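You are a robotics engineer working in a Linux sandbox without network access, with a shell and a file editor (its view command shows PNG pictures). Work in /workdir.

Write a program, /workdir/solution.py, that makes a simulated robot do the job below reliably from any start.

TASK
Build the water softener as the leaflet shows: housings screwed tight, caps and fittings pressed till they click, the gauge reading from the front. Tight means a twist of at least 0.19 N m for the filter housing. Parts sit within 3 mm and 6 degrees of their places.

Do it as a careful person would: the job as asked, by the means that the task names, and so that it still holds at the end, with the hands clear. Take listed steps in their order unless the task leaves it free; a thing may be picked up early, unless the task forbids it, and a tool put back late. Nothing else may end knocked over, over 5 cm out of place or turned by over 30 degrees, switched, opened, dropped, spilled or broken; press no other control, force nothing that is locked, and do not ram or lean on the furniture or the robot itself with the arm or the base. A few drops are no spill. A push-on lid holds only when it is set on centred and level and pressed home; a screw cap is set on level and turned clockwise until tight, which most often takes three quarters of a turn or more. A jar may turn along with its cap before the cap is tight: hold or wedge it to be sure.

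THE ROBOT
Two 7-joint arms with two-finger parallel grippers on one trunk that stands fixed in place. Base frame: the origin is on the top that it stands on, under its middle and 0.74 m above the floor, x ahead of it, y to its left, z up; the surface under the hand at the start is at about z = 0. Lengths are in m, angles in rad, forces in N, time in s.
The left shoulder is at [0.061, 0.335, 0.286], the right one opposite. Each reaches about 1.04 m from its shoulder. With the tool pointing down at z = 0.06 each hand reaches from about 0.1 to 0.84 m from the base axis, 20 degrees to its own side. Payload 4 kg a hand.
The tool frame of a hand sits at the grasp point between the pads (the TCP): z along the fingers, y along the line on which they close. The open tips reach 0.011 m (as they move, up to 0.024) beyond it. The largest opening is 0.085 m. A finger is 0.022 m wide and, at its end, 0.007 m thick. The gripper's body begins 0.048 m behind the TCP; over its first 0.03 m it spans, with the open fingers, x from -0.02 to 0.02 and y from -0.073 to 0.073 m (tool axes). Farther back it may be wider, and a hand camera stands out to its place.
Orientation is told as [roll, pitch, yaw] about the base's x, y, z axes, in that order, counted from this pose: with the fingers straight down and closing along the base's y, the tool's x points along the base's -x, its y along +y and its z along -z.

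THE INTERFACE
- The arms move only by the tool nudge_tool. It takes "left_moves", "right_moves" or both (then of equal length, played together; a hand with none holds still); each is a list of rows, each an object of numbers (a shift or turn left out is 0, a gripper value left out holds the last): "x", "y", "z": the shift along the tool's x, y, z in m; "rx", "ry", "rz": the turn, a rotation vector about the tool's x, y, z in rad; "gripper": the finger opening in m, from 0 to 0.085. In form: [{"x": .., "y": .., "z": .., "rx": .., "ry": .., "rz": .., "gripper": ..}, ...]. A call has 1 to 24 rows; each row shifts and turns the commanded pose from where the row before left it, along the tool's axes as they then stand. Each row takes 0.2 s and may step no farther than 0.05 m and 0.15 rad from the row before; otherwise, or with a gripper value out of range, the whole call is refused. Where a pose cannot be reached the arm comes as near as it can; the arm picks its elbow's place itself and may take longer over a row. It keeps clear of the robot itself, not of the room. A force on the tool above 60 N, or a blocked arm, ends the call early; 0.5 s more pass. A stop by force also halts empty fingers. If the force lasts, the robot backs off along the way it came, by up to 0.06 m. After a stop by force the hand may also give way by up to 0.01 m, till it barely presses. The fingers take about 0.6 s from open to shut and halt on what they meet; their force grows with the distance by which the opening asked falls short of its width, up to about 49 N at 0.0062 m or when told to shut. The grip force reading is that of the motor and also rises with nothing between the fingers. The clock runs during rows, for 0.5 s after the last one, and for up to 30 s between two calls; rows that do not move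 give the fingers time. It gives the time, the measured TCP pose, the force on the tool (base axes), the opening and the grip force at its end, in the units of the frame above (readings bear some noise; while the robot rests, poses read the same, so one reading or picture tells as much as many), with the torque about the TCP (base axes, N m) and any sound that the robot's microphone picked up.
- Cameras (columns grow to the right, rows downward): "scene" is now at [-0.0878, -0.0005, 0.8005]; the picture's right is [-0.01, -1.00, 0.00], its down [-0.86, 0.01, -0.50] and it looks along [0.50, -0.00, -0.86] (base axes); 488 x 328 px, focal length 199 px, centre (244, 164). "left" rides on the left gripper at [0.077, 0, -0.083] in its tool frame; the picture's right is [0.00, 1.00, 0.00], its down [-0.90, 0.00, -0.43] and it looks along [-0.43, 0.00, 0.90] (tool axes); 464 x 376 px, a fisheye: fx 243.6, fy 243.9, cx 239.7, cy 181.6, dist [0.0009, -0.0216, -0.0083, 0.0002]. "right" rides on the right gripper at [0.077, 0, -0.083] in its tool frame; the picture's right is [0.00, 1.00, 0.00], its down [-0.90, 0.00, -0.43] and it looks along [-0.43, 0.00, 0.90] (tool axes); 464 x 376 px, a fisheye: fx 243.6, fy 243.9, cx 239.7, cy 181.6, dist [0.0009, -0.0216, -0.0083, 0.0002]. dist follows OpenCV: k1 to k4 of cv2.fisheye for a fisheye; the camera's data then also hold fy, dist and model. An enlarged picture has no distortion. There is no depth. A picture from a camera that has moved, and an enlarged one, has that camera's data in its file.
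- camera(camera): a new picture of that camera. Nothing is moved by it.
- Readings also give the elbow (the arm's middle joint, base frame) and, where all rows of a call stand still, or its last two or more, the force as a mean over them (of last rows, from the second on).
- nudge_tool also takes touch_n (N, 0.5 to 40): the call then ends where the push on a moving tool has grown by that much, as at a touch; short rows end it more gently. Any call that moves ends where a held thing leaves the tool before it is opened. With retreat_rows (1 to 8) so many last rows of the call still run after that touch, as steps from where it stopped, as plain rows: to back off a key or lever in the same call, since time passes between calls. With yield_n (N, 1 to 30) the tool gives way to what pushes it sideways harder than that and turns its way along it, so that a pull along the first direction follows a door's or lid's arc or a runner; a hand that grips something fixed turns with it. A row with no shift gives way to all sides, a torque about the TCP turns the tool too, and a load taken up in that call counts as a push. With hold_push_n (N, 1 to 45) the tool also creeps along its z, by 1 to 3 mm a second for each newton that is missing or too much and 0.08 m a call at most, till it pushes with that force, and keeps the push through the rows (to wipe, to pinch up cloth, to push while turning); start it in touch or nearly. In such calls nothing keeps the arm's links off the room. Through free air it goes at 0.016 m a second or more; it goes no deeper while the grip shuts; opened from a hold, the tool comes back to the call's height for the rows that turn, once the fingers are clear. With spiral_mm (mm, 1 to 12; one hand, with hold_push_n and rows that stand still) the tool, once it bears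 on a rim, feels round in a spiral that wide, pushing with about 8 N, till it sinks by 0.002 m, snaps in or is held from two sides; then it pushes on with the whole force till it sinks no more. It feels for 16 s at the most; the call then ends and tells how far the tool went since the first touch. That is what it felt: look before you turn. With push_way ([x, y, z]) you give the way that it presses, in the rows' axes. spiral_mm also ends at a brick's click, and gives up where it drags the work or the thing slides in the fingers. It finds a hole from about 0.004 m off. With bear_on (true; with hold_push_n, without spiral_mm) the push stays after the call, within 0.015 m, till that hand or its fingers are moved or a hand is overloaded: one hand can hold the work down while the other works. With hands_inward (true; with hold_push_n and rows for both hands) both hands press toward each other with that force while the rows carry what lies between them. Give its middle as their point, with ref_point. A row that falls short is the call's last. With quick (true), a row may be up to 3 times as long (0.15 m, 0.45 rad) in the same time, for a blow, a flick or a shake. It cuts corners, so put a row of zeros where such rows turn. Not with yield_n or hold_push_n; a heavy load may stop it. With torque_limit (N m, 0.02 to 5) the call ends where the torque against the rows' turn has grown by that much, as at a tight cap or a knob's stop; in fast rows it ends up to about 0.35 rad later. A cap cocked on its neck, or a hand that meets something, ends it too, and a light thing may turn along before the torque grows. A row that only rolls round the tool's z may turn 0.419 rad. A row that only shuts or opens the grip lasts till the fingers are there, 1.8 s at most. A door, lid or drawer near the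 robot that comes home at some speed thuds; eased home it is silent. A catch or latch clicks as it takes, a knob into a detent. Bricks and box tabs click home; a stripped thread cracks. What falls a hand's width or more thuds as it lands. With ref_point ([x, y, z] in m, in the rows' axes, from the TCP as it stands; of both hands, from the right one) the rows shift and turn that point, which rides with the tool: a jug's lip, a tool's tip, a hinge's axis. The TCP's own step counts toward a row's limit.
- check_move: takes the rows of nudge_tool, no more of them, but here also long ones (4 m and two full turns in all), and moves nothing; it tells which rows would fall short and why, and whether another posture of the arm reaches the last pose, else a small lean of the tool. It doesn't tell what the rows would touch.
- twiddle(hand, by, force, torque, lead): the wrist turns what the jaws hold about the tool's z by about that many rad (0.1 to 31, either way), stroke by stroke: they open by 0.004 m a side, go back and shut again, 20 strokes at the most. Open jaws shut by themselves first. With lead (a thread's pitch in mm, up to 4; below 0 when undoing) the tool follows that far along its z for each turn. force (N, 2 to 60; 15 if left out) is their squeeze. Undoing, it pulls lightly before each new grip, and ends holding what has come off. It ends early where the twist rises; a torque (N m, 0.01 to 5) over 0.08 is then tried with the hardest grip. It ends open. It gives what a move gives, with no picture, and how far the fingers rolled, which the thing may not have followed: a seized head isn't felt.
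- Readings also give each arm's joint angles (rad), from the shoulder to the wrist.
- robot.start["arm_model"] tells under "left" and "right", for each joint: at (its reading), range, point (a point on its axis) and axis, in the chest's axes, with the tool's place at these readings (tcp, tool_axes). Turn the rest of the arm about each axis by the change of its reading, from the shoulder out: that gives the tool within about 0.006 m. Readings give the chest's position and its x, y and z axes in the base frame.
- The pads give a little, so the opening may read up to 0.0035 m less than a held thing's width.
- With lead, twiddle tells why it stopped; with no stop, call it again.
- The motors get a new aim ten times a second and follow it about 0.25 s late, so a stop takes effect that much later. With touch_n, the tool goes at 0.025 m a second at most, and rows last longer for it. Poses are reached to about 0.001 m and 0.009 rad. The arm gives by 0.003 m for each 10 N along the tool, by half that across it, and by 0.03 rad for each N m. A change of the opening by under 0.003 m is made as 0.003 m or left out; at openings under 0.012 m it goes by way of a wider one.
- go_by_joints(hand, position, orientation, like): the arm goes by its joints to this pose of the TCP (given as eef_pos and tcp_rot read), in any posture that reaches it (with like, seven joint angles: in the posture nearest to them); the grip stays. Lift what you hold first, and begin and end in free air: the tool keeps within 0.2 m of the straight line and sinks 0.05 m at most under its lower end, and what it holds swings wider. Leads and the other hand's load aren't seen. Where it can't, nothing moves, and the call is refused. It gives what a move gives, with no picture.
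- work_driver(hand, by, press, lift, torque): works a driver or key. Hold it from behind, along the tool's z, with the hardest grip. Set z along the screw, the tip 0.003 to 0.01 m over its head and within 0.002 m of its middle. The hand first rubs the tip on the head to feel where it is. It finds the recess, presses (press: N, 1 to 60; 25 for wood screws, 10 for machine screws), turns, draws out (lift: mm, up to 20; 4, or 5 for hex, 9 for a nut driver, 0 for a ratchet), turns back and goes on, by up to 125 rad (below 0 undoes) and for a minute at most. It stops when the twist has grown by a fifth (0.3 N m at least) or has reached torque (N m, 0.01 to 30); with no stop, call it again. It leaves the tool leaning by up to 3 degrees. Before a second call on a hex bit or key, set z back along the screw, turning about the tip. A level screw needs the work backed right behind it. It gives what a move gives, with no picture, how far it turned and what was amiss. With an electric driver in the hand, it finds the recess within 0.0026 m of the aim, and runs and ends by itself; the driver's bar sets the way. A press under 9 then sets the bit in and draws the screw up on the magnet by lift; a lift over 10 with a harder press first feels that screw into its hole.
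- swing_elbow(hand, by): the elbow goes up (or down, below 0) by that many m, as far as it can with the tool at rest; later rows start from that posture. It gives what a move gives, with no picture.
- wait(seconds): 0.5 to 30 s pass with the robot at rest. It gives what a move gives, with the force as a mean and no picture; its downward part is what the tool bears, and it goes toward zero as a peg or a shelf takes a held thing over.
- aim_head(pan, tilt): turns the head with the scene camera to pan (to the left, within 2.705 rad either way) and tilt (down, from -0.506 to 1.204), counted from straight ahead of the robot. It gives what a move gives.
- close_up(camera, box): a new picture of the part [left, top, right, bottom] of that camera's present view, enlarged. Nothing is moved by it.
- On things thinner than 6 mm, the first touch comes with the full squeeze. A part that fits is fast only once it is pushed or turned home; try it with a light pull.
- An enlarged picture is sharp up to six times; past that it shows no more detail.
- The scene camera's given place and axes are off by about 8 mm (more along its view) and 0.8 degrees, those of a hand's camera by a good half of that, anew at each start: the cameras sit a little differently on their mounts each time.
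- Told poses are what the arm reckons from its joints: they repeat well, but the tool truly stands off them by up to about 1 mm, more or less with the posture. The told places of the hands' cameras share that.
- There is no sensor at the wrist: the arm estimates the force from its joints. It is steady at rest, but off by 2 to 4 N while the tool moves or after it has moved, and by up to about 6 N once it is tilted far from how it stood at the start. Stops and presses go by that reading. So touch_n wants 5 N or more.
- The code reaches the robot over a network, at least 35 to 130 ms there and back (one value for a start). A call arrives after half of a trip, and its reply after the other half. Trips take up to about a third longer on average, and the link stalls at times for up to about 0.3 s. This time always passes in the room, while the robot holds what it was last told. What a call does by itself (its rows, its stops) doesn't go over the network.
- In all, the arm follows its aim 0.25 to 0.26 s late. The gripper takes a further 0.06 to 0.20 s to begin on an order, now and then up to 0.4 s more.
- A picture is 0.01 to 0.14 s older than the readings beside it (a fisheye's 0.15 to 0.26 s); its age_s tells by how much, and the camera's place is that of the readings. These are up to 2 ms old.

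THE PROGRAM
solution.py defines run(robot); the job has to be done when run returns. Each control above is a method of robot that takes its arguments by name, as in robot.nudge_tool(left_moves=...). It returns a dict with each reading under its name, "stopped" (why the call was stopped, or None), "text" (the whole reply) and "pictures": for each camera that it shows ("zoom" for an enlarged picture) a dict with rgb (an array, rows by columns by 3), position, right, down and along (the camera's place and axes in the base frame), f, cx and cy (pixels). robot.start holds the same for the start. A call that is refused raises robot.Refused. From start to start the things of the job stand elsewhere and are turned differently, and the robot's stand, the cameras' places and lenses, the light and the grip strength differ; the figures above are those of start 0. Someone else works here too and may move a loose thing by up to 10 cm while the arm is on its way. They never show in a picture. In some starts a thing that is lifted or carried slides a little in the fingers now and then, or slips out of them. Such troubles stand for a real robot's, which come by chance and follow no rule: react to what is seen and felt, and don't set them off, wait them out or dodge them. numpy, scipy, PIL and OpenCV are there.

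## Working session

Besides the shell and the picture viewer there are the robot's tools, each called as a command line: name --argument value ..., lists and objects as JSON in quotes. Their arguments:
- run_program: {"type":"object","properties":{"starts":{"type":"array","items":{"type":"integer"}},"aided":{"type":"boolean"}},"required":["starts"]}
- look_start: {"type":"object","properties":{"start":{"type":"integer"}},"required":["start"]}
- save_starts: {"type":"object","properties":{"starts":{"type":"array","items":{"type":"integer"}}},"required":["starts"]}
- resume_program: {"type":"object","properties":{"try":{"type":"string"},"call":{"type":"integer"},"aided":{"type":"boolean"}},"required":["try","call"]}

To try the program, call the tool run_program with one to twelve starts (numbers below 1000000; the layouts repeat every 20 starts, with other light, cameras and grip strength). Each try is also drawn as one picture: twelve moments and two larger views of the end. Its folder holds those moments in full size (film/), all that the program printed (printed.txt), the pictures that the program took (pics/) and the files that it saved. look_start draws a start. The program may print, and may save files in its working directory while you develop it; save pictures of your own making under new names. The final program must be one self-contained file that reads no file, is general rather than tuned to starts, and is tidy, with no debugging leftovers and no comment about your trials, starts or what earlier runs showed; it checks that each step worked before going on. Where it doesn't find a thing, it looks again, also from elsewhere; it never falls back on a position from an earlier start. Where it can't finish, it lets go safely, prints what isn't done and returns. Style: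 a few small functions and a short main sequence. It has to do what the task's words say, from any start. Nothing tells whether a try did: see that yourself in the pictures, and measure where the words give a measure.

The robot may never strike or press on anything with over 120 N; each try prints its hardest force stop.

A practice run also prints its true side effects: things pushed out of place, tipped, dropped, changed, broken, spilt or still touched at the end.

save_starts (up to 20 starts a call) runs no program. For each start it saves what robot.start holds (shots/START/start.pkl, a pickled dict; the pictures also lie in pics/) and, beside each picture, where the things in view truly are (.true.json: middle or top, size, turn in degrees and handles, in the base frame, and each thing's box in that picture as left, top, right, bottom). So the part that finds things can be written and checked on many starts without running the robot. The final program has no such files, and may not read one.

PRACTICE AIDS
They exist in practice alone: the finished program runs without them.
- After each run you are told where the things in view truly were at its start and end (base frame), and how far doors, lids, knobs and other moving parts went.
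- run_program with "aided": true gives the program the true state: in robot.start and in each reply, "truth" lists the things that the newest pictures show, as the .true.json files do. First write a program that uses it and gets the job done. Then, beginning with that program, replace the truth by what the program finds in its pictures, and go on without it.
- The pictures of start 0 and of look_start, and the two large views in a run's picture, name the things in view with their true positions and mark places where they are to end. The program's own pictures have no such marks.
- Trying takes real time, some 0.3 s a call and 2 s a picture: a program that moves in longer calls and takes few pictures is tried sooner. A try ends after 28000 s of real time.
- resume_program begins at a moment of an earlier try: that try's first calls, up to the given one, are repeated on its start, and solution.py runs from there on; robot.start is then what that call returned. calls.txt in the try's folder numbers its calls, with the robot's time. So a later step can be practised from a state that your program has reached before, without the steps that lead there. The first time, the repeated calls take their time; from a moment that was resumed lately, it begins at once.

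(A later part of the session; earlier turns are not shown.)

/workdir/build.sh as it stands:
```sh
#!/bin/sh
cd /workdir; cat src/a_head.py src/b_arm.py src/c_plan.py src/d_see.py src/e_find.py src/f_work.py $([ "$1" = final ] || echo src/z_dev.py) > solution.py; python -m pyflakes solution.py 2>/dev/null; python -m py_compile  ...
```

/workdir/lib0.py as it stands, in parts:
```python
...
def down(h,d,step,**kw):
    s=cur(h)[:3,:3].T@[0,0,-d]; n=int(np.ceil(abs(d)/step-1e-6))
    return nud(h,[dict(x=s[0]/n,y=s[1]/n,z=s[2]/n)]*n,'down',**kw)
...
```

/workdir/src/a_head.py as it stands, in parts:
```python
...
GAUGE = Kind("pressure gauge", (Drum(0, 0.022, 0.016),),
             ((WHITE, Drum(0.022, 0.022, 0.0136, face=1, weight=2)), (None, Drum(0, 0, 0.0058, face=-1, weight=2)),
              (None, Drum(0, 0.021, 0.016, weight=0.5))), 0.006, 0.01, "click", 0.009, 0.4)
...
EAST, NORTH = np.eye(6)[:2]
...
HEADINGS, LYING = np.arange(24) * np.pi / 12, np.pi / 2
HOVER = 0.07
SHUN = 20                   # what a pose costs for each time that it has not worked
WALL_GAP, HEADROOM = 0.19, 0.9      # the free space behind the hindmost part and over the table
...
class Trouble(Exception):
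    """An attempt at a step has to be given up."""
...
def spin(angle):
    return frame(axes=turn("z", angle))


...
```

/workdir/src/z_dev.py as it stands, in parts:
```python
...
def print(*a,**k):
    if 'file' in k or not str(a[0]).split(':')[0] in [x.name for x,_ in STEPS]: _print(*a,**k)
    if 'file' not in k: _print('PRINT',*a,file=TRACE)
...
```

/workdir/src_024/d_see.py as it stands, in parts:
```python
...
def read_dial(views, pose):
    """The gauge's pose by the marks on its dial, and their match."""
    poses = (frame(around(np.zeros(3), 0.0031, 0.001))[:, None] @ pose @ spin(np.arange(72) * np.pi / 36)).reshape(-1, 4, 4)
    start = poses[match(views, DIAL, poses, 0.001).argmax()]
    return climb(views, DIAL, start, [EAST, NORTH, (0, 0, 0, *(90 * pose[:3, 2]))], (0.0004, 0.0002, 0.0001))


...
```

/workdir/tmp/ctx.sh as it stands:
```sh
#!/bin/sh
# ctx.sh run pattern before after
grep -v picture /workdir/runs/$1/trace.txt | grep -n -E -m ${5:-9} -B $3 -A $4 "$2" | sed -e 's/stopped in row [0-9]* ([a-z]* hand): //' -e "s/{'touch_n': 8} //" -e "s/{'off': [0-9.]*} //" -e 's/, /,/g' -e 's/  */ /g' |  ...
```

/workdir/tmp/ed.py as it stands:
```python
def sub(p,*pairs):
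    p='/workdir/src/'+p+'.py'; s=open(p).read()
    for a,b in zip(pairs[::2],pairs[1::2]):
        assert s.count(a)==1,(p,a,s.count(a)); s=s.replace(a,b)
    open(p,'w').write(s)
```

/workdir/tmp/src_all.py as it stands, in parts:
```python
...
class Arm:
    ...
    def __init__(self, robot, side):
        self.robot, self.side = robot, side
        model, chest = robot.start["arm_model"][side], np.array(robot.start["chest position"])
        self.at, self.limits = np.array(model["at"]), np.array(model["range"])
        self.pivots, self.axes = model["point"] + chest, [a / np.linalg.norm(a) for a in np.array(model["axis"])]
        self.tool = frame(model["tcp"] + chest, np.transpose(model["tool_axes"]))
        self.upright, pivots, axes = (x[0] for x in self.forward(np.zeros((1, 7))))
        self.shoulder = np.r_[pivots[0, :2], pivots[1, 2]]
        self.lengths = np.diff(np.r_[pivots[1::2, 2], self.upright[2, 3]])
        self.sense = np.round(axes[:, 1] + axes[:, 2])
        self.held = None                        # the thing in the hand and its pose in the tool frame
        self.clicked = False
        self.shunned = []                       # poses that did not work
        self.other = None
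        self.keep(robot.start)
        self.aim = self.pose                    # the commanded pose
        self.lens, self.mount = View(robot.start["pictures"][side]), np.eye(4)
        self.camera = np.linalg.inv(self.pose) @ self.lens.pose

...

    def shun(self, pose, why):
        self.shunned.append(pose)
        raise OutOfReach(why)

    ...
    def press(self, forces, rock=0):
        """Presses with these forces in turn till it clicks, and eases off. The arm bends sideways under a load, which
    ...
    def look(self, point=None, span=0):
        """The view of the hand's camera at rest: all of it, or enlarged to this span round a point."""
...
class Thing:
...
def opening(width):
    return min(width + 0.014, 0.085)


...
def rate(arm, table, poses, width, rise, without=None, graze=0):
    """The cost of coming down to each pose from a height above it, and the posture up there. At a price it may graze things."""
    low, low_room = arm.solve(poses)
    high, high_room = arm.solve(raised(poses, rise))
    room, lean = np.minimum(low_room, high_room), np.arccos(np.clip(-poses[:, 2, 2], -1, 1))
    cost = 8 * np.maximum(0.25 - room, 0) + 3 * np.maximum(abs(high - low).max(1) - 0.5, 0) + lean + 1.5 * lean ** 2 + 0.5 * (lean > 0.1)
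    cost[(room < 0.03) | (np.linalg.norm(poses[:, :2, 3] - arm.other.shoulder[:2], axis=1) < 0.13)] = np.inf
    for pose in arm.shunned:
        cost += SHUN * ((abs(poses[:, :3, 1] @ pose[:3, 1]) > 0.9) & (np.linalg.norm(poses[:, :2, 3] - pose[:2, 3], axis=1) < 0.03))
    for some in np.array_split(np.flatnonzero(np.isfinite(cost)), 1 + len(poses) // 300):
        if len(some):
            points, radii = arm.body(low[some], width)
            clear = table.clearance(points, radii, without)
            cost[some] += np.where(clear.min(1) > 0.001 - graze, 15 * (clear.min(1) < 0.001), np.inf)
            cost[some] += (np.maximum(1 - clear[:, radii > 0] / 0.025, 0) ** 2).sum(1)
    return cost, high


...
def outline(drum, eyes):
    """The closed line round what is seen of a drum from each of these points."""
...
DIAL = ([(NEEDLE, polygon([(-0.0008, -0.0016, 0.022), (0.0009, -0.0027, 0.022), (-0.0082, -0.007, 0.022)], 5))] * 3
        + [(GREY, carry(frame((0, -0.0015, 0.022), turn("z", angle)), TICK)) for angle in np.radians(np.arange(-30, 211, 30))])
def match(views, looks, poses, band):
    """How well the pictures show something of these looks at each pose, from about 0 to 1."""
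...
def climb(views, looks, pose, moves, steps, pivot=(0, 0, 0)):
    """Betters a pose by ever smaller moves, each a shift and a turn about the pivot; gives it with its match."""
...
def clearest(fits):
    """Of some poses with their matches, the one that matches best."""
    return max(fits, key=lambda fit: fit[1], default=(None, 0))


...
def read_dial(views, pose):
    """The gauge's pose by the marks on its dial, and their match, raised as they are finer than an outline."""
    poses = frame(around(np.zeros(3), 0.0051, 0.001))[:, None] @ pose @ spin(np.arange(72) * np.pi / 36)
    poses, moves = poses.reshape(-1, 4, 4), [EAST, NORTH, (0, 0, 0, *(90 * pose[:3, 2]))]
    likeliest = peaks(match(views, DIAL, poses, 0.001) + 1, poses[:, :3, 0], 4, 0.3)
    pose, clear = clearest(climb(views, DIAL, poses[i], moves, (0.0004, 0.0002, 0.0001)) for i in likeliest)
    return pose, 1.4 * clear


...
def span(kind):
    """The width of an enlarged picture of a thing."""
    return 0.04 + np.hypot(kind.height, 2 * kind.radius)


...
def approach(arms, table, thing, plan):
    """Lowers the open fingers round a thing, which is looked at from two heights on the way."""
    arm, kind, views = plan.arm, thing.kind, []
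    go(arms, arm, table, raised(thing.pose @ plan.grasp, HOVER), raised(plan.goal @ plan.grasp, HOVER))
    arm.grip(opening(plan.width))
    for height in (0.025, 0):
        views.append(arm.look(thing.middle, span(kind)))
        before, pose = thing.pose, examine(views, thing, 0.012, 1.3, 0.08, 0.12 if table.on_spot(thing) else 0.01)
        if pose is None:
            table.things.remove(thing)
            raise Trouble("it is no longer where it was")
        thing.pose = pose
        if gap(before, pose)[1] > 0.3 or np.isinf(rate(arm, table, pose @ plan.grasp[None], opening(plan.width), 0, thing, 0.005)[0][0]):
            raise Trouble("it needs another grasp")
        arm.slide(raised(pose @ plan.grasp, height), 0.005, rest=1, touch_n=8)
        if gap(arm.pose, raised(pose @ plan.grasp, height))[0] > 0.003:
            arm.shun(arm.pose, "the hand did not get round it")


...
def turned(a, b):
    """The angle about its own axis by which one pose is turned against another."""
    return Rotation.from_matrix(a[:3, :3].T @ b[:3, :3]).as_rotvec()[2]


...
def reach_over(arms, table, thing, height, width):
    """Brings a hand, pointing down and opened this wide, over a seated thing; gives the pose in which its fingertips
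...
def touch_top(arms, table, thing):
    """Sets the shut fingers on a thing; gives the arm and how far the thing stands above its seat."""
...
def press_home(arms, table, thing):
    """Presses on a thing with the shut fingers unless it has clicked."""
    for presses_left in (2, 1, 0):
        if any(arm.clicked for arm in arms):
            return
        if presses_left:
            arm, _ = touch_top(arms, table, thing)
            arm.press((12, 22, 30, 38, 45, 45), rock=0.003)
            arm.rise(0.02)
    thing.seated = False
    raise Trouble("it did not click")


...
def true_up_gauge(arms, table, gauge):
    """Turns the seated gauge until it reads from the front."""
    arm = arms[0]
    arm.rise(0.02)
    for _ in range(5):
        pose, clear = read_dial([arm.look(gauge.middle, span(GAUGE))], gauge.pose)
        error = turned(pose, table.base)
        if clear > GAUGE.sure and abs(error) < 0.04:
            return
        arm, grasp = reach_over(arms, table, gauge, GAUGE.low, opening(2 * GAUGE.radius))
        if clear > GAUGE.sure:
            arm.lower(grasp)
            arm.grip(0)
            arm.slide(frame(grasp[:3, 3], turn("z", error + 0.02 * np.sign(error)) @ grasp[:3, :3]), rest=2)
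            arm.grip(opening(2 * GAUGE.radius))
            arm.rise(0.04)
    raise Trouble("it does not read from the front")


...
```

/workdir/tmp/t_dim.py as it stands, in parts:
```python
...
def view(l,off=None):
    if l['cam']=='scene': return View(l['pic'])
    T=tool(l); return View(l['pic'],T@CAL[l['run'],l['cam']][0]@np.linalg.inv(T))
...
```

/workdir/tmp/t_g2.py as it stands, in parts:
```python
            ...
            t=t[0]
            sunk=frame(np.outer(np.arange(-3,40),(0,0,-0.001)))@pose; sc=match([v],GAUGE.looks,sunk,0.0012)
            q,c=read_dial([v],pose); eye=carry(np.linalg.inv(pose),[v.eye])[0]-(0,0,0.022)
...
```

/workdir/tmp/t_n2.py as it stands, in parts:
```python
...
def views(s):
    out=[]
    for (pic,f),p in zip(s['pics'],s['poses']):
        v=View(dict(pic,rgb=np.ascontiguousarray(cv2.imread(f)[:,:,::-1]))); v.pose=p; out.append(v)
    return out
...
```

```bash
cd /workdir/tmp && python - <<'E'
from ed import sub
sub('d_see','''    pitch, pixel = Thing(kind, pose).pitch, np.linalg.norm(views[-1].eye - pose[:3, 3]) / views[-1].picture["f"]
    turning = [(0, 0, 0, 0, 0, 2 / kind.height)] * int(pitch == LYING)
    fit = climb(views, kind.looks, pose, [EAST, NORTH] + turning, steps, (0, 0, kind.mark))
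    return read_dial(views, fit[0]) if kind is GAUGE and pitch == 0 and pixel < 0.0005 else fit''',
'''    pitch = Thing(kind, pose).pitch
    turning = [(0, 0, 0, 0, 0, 2 / kind.height)] * int(pitch == LYING)
    fit = climb(views, kind.looks, pose, [EAST, NORTH] + turning, steps, (0, 0, kind.mark))
    readable = [view for view in views if kind is GAUGE and pitch == 0 and shows_dial(view, pose)]
    return read_dial(readable, fit[0]) if readable else fit''',
'''def read_dial(''','''def shows_dial(view, pose):
    """Whether a view is sharp and steep enough to show the marks on the dial."""
    ray = view.eye - pose[:3, 3] - (0, 0, GAUGE.height)
    return ray[2] / 0.45 > np.linalg.norm(ray) < 0.0005 * view.picture["f"]


def read_dial(''',
'''return pose, 1.4 * clear''','''return pose, 1.1 * clear''')
sub('f_work','''    scores = match([view], thing.kind.looks, sunk, 0.0012)
    if scores.max() > scores[:6].max() + 0.17:
        hold = np.linalg.inv(arm.pose) @ sunk[scores.argmax()]
    if thing.kind is GAUGE:
        pose, clear = read_dial([view], arm.pose @ hold)
        hold = hold @ spin(turned(arm.pose @ hold, pose) * (clear > GAUGE.sure))
''','''    scores = match([view], DIAL if thing.kind is GAUGE else thing.kind.looks, sunk, 0.0012)
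    if scores.max() > scores[:6].max() + 0.17:
        hold = np.linalg.inv(arm.pose) @ sunk[scores.argmax()]
''','whether it has slid down or turned.','whether it has slid down.')
E
OMP_NUM_THREADS=1 python t_g4.py; sed -i 's/sc=match(\[v\],GAUGE.looks/sc=match([v],DIAL/' t_g2.py; cp a.png b.png; OMP_NUM_THREADS=1 python t_g2.py | awk '{print $1,$3,$0}' | sed -e 's/ .*near/ near/' | cut -c1-75
```

```text
time 1.3776589211800117
up 155 [0.7  0.8  0.89 0.96] err [1.43 2.7  2.99]
low [('31_53:28', 0.7, 0.97, 0), ('31_52:117', 0.77, 0.48, 0), ('24_6:27', 0.77, 0.98, 0), ('31_48:163', 0.79, 0.42, 0), ('31_48:138', 0.79, 0.41, 0), ('31_48:133', 0.8, 0.41, 0), ('31_48:108', 0.8, 0.41, 0), ('31_48:153', 0.8, 0.42, 0), ('31_48:128', 0.8, 0.41, 0), ('31_48:113', 0.8, 0.41, 0), ('28_42:105', 0.81, 0.72, 0), ('31_48:118', 0.81, 0.41, 0), ('31_48:143', 0.81, 0.41, 0), ('31_48:148', 0.81, 0.41, 0), ('31_48:123', 0.81, 0.42, 0), ('31_48:158', 0.82, 0.42, 0), ('31_55:152', 0.83, 0.47, 0), ('31_58:121', 0.84, 0.8, 0), ('24_10:121', 0.84, 0.87, 0), ('24_0:702', 0.84, 0.88, 0)]
bad []
none 0 [0.03 0.4 ]
none 90 [0.47 0.47 0.49 0.51 0.53 0.54 0.55 0.59]
none 180 [0.29 0.53 0.6  0.64 0.66]
24_0:701 near 0.42 best 0.42 at 0 dial 1.02 yaw before 1 after -0 moved 1.3
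24_10:120 near 0.62 best 0.62 at 0 dial 0.98 yaw before 0 after 0 moved 0.3
24_2:142 near 0.06 best 0.07 at 7 dial 1.08 yaw before -0 after 0 moved 2.7
24_5:130 near 0.57 best 0.57 at -1 dial 0.86 yaw before 0 after 0 moved 1.0
24_7:131 near 0.56 best 0.56 at 0 dial 1.00 yaw before -0 after -1 moved 0.
24_9:124 near 0.60 best 0.60 at 0 dial 1.00 yaw before -0 after -0 moved 0.
25_12:116 near -0.00 best 0.36 at 3 dial 0.42 yaw before 3 after -25 moved 
25_12:120 near 0.40 best 0.40 at -1 dial 0.74 yaw before 1 after 1 moved 0.
25_13:117 near 0.71 best 0.71 at 0 dial 1.06 yaw before -0 after -0 moved 0
26_14:153 near 0.60 best 0.60 at -1 dial 0.98 yaw before -0 after 0 moved 0
26_16:307 near 0.63 best 0.63 at 0 dial 1.04 yaw before -0 after 0 moved 0.
26_16:311 near 0.62 best 0.62 at -1 dial 1.00 yaw before 0 after 0 moved 0.
26_17:190 near 0.42 best 0.42 at 0 dial 1.03 yaw before 0 after 0 moved 1.3
26_19:428 near 0.59 best 0.59 at 0 dial 1.01 yaw before -0 after -0 moved 0
28_40:113 near 0.41 best 0.41 at 0 dial 0.96 yaw before -0 after 0 moved 0.
28_42:107 near 0.43 best 0.43 at -1 dial 0.87 yaw before -1 after -0 moved 
28_56:113 near 0.47 best 0.47 at 0 dial 0.77 yaw before 0 after 0 moved 0.1
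28_59:123 near 0.58 best 0.58 at -1 dial 0.98 yaw before -0 after -0 moved 
31_41:146 near 0.64 best 0.64 at 1 dial 0.96 yaw before 1 after 0 moved 0.6
31_43:137 near 0.81 best 0.81 at 0 dial 1.05 yaw before -0 after -0 moved 0
31_46:120 near 0.22 best 0.22 at -1 dial 0.79 yaw before 0 after 0 moved 1.
31_46:124 near 0.32 best 0.32 at 0 dial 0.76 yaw before 1 after 0 moved 0.9
31_51:125 near 0.38 best 0.38 at 0 dial 1.05 yaw before 0 after -0 moved 1.
31_52:118 near 0.13 best 0.13 at 2 dial 0.59 yaw before 0 after 0 moved 3.3
31_52:122 near 0.30 best 0.30 at 1 dial 0.83 yaw before 1 after 1 moved 1.6
31_53:118 near 0.22 best 0.22 at -2 dial 1.03 yaw before -1 after -0 moved 
31_53:122 near 0.17 best 0.17 at 2 dial 1.04 yaw before 2 after 0 moved 1.2
31_53:127 near 0.36 best 0.36 at 1 dial 1.02 yaw before -0 after -0 moved 2
31_54:122 near 0.44 best 0.44 at 0 dial 0.95 yaw before 1 after 0 moved 1.1
31_55:153 near 0.06 best 0.06 at -2 dial 0.50 yaw before 0 after 1 moved 3.
31_55:157 near 0.24 best 0.24 at 2 dial 0.82 yaw before 0 after 0 moved 3.2
31_57:124 near 0.28 best 0.28 at 0 dial 0.63 yaw before -0 after 0 moved 0.
31_58:123 near 0.09 best 0.09 at 0 dial 0.69 yaw before -0 after -0 moved 1
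```

View /workdir/tmp/b.png

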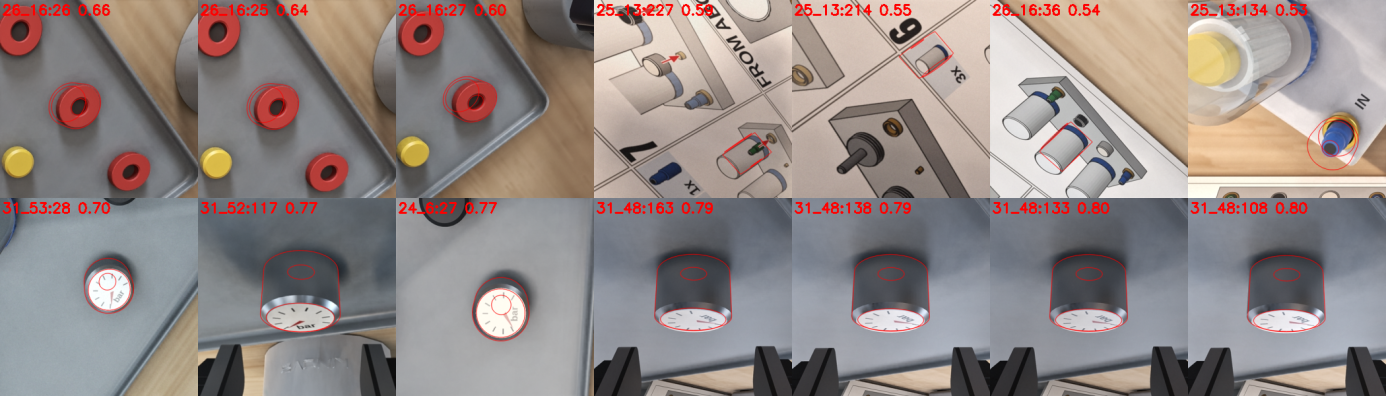

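```bash
cd /workdir && python - <<'E'
import glob,re
for f in sorted(glob.glob('runs/02[6-9]*/trace.txt')+glob.glob('runs/03*/trace.txt')):
    L=open(f).read().split('\n'); out=[]
    for i,l in enumerate(L):
        if l.startswith('    proud') and 'screw_home' not in L[i-1]:
            nxt=[]
            for x in L[i+1:i+20]:
                if 'press' not in x or x.startswith(('==','PRINT')) or 'rise' in x: break
                nxt.append(x)
            out.append(l.split()[1]+('*' if any('snap' in x for x in nxt+[L[i-1]]) else ''))
    if out: print(f.split('/')[1],*out[:12],end=' | ')
E
```

```text
026_start16 2.3* | 026_start19 1.5* 1.5* | 028_start40 1.3* 1.5* 1.4* | 028_start52 1.5 1.7 1.7 1.6 1.6 1.7 1.7 1.7 1.7 1.8 1.8 1.6 | 028_start59 1.6* | 031_start43 1.4* | 031_start48 1.6* | 031_start51 1.3* 1.4* | 031_start52 1.6* | 031_start53 2.0* 10.0 9.9 1.4* | 031_start54 2.1* | 
```

```bash
cd /workdir && tmp/ctx.sh 031_start41 "STOP.*(exceed|force on|60)" 4 5 2; grep -h -o "STOP [^{]*" runs/031*/trace.txt | sed 's/[0-9.]\+/N/g' | sort | uniq -c | sort -rn | head; grep -h REFUSED runs/031*/trace.txt | cut -c1-330 | sed 's/.like.: [^}]*//' | head
```

```text
87- refine 1 marks 2 off 0.8 mm 0.6 [0.345 0.1502] -90.3 | true [0.345,0.15] -90.0
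88- hold sealing ring sunk 0 [0.3729 0.1497 0.1202] tilt 0 | err -0.1 -0.3 0.2 true tilt 0
89-149 278.5 L slide<insert<place<bring [0.3728,0.1495,0.1394] [-0.007,0.007,1.295] F [-0.2,-0.9,0.3] w 0.032 21.1 
90-150 283.9 L slide<lower<insert<place [0.3728,0.1492,0.0798] [-0.007,0.007,1.293] F [-0.7,-0.8,-0.2] w 0.032 21.1 
91:151 285.6 L slide<lower<insert<place [0.3725,0.1494,0.0699] [-0.007,0.007,1.295] F [-0.7,-0.2,0.5] w 0.032 21.3 STOP the force on the tool passed its limit at 60 N (the readings are from after the stop) 
92-152 286.7 L grip<release<place<bring [0.3725,0.1493,0.07] [-0.007,0.007,1.295] F [-0.7,-0.2,0.4] w 0.046 0.1 
93-153 287.8 L slide<rise<place<bring [0.3729,0.1496,0.0976] [-0.008,0.007,1.294] F [0.4,-1.5,-0.6] w 0.046 0.0 
94- seated True 0.75 [0.373 0.15 0.0505] tilt 0 | err 0.0 0.0 -0.5 true tilt 0
95-== plan sealing ring left final cost 3.0 width 0.032 lean 0.0 0.0 [0.3725 0.06 0.046 ] cpu 126
96-156 290.0 L slide<travel<go<approach [0.3731,0.1493,0.1378] [-0.009,0.007,1.295] F [0.0,-0.7,-0.7] w 0.046 0.1 
    158 STOP stopped in row N (right hand): touch 
    117 STOP stopped in row N (left hand): touch 
     33 STOP the twist at the wrist rose to the torque asked for 
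     20 STOP stopped in row N (right hand): it sank and bears again, or is held from two sides 
      2 STOP stopped in row N (left hand): it sank and bears again, or is held from two sides 
      2 STOP stopped (right hand): the held thing left the tool 
      2 STOP stopped (left hand): the held thing left the tool 
      1 STOP stopped in row N (right hand): the held thing left the tool 
      1 STOP stopped in row N (left hand): the force on the tool passed its limit at N N (the readings are from after the stop) 
  REFUSED swing<travel<make_room<go right {'position': [0.246, -0.095, 0.3], 'orientation': [0.0, 0.0, -2.094], } it found no way there; nothing moved
  REFUSED swing<travel<set_down<bring left {'position': [0.429, 0.374, 0.098], 'orientation': [-0.0, 1.273, 2.613], } it found no way there; nothing moved
  REFUSED swing<travel<travel<set_down left {'position': [0.429, 0.374, 0.054], 'orientation': [-0.0, 1.273, 2.613], } it found no way there; nothing moved
```

```bash
cd /workdir/tmp && python - <<'E'
from ed import sub
sub('d_see','''    """The gauge's pose by the marks on its dial, and their match, raised as they are finer than an outline."""''','''    """The gauge's pose by the marks on its dial, and their match."""''',
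'''    pose, clear = clearest(climb(views, DIAL, poses[i], moves, (0.0004, 0.0002, 0.0001)) for i in likeliest)
    return pose, 1.1 * clear''','''    return clearest(climb(views, DIAL, poses[i], moves, (0.0004, 0.0002, 0.0001)) for i in likeliest)''')
sub('a_head','SHUN = 20                   # what a pose costs for each time that it has not worked','SHUN = 20                   # what a pose costs once it has not worked')
sub('b_arm','''    def shun(self, pose, why):
        self.shunned.append(pose)''','''    def shun(self, pose, why, price=SHUN):
        self.shunned.append((pose, price))''','# poses that did not work','# poses that did not work, with what they now cost')
sub('c_plan','''    for pose in arm.shunned:
        cost += SHUN * (''','''    for pose, price in arm.shunned:
        cost += price * (''')
sub('f_work','''            raise Trouble("it is no longer where it was")''','''            arm.shun(arm.pose, "it is no longer where it was", SHUN / 4)''',
'''            raise Trouble("it needs another grasp")''','''            arm.shun(arm.pose, "it needs another grasp", SHUN / 8)''',
'''    """Presses on a thing with the shut fingers unless it has clicked."""''','''    """Presses on a thing with the shut fingers unless it has clicked or stands on the rim of its seat."""''',
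'''            arm, _ = touch_top(arms, table, thing)
            arm.press((12, 22, 30, 38, 45, 45), rock=0.003)
''','''            arm, proud = touch_top(arms, table, thing)
            if proud < 0.005:
                arm.press((12, 22, 30, 38, 45, 45), rock=0.003)
''',
'''        pose, clear = read_dial([arm.look(gauge.middle, span(GAUGE))], gauge.pose)
        error = turned(pose, table.base)
        if clear > GAUGE.sure and abs(error) < 0.04:
            return
        arm, grasp = reach_over(arms, table, gauge, GAUGE.low, opening(2 * GAUGE.radius))
        if clear > GAUGE.sure:
''','''        view = arm.look(gauge.middle, span(GAUGE))
        pose, clear = read_dial([view], gauge.pose)
        error, read = turned(pose, table.base), clear > GAUGE.sure and shows_dial(view, pose)
        if read and abs(error) < 0.04:
            return
        arm, grasp = reach_over(arms, table, gauge, GAUGE.low, opening(2 * GAUGE.radius))
        if read:
''')
E
OMP_NUM_THREADS=1 python t_g4.py | grep -v "^low"; cat t_all.py | head -40; cat dry.sh
```

```text
time 1.3595075127032163
up 155 [0.64 0.77 0.82 0.87] err [1.43 2.7  2.99]
bad []
none 0 [0.02]
none 90 [0.47 0.47 0.49 0.51 0.53 0.54 0.55 0.59]
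none 180 [0.29 0.53 0.6  0.64 0.66]
from t_ex import *
def two(a):
    s,name=a
    return one(dict(s,name=name,true=None))
if __name__=='__main__':
    ALL=[s for s in pickle.load(open('set.pkl','rb')) if s['run']!='024_start11']; rng=np.random.default_rng(0); show=[]
    some=lambda X,n:[X[i] for i in rng.permutation(len(X))[:n]]
    empty=some([s for s in ALL if not s['true'] and 'confirm' in s['who'] and 'knob' not in s['name'] and 'gauge' not in s['name'] and s['prior'][2,2]>0.9],50)+some([s for s in ALL if not s['true'] and s['run']=='025_start13' and 'gauge' in s['name']],25)
    for key in sys.argv[1:]:
        name=[n for n in KINDS if key in n][0]; S=[s for s in ALL if s['name']==name and s['true']]
        with Pool(2) as p:
            up=p.map(one,some([s for s in S if s['true']['tilt']<=5],60)); odd=p.map(one,some([s for s in S if s['true']['tilt']>5],24))
            no=p.map(two,[(dict(s,prior=frame((*Thing(KINDS[s['name']],s['prior']).middle[:2],0.004))),name) for s in empty])
        good=lambda x:x['err']<8 and abs(x['pitch']-x['true']['tilt'])<50
        print(name,'up',np.percentile([x['score'] for x in up if good(x)] or [0],[0,5,50]),'wrong',[round(x['score'],2) for x in up if not good(x)],'err',np.percentile([x['err'] for x in up if good(x)] or [0],[50,95]))
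        print('   odd',np.sort([x['score'] for x in odd if good(x)]),'wrong',np.sort([x['score'] for x in odd if not good(x)]))
        no.sort(key=lambda x:-x['score']); print('   false',np.array([x['score'] for x in no[:6]]),'median',round(no[len(no)//2]['score'],2))
        show+=([x for x in up+odd if not good(x)][:5]+no[:7])[:7]
    sheet([x['im'] for x in show],7,0.66)
#!/bin/sh
cd /workdir/tmp; export OMP_NUM_THREADS=1; rm -f fails/*
python dry.py $1 $2 "range(0,20,2)" > d0.txt 2>&1 & python dry.py $1 $2 "range(1,20,2)" > d1.txt 2>&1; wait
cat d0.txt d1.txt | cut -c1-170
```

```bash
cd /workdir && ./build.sh && python -c "import ast;ast.parse(open('solution.py').read())" && python -m pyflakes solution.py 2>/dev/null | head
```

```text
(no output)
```

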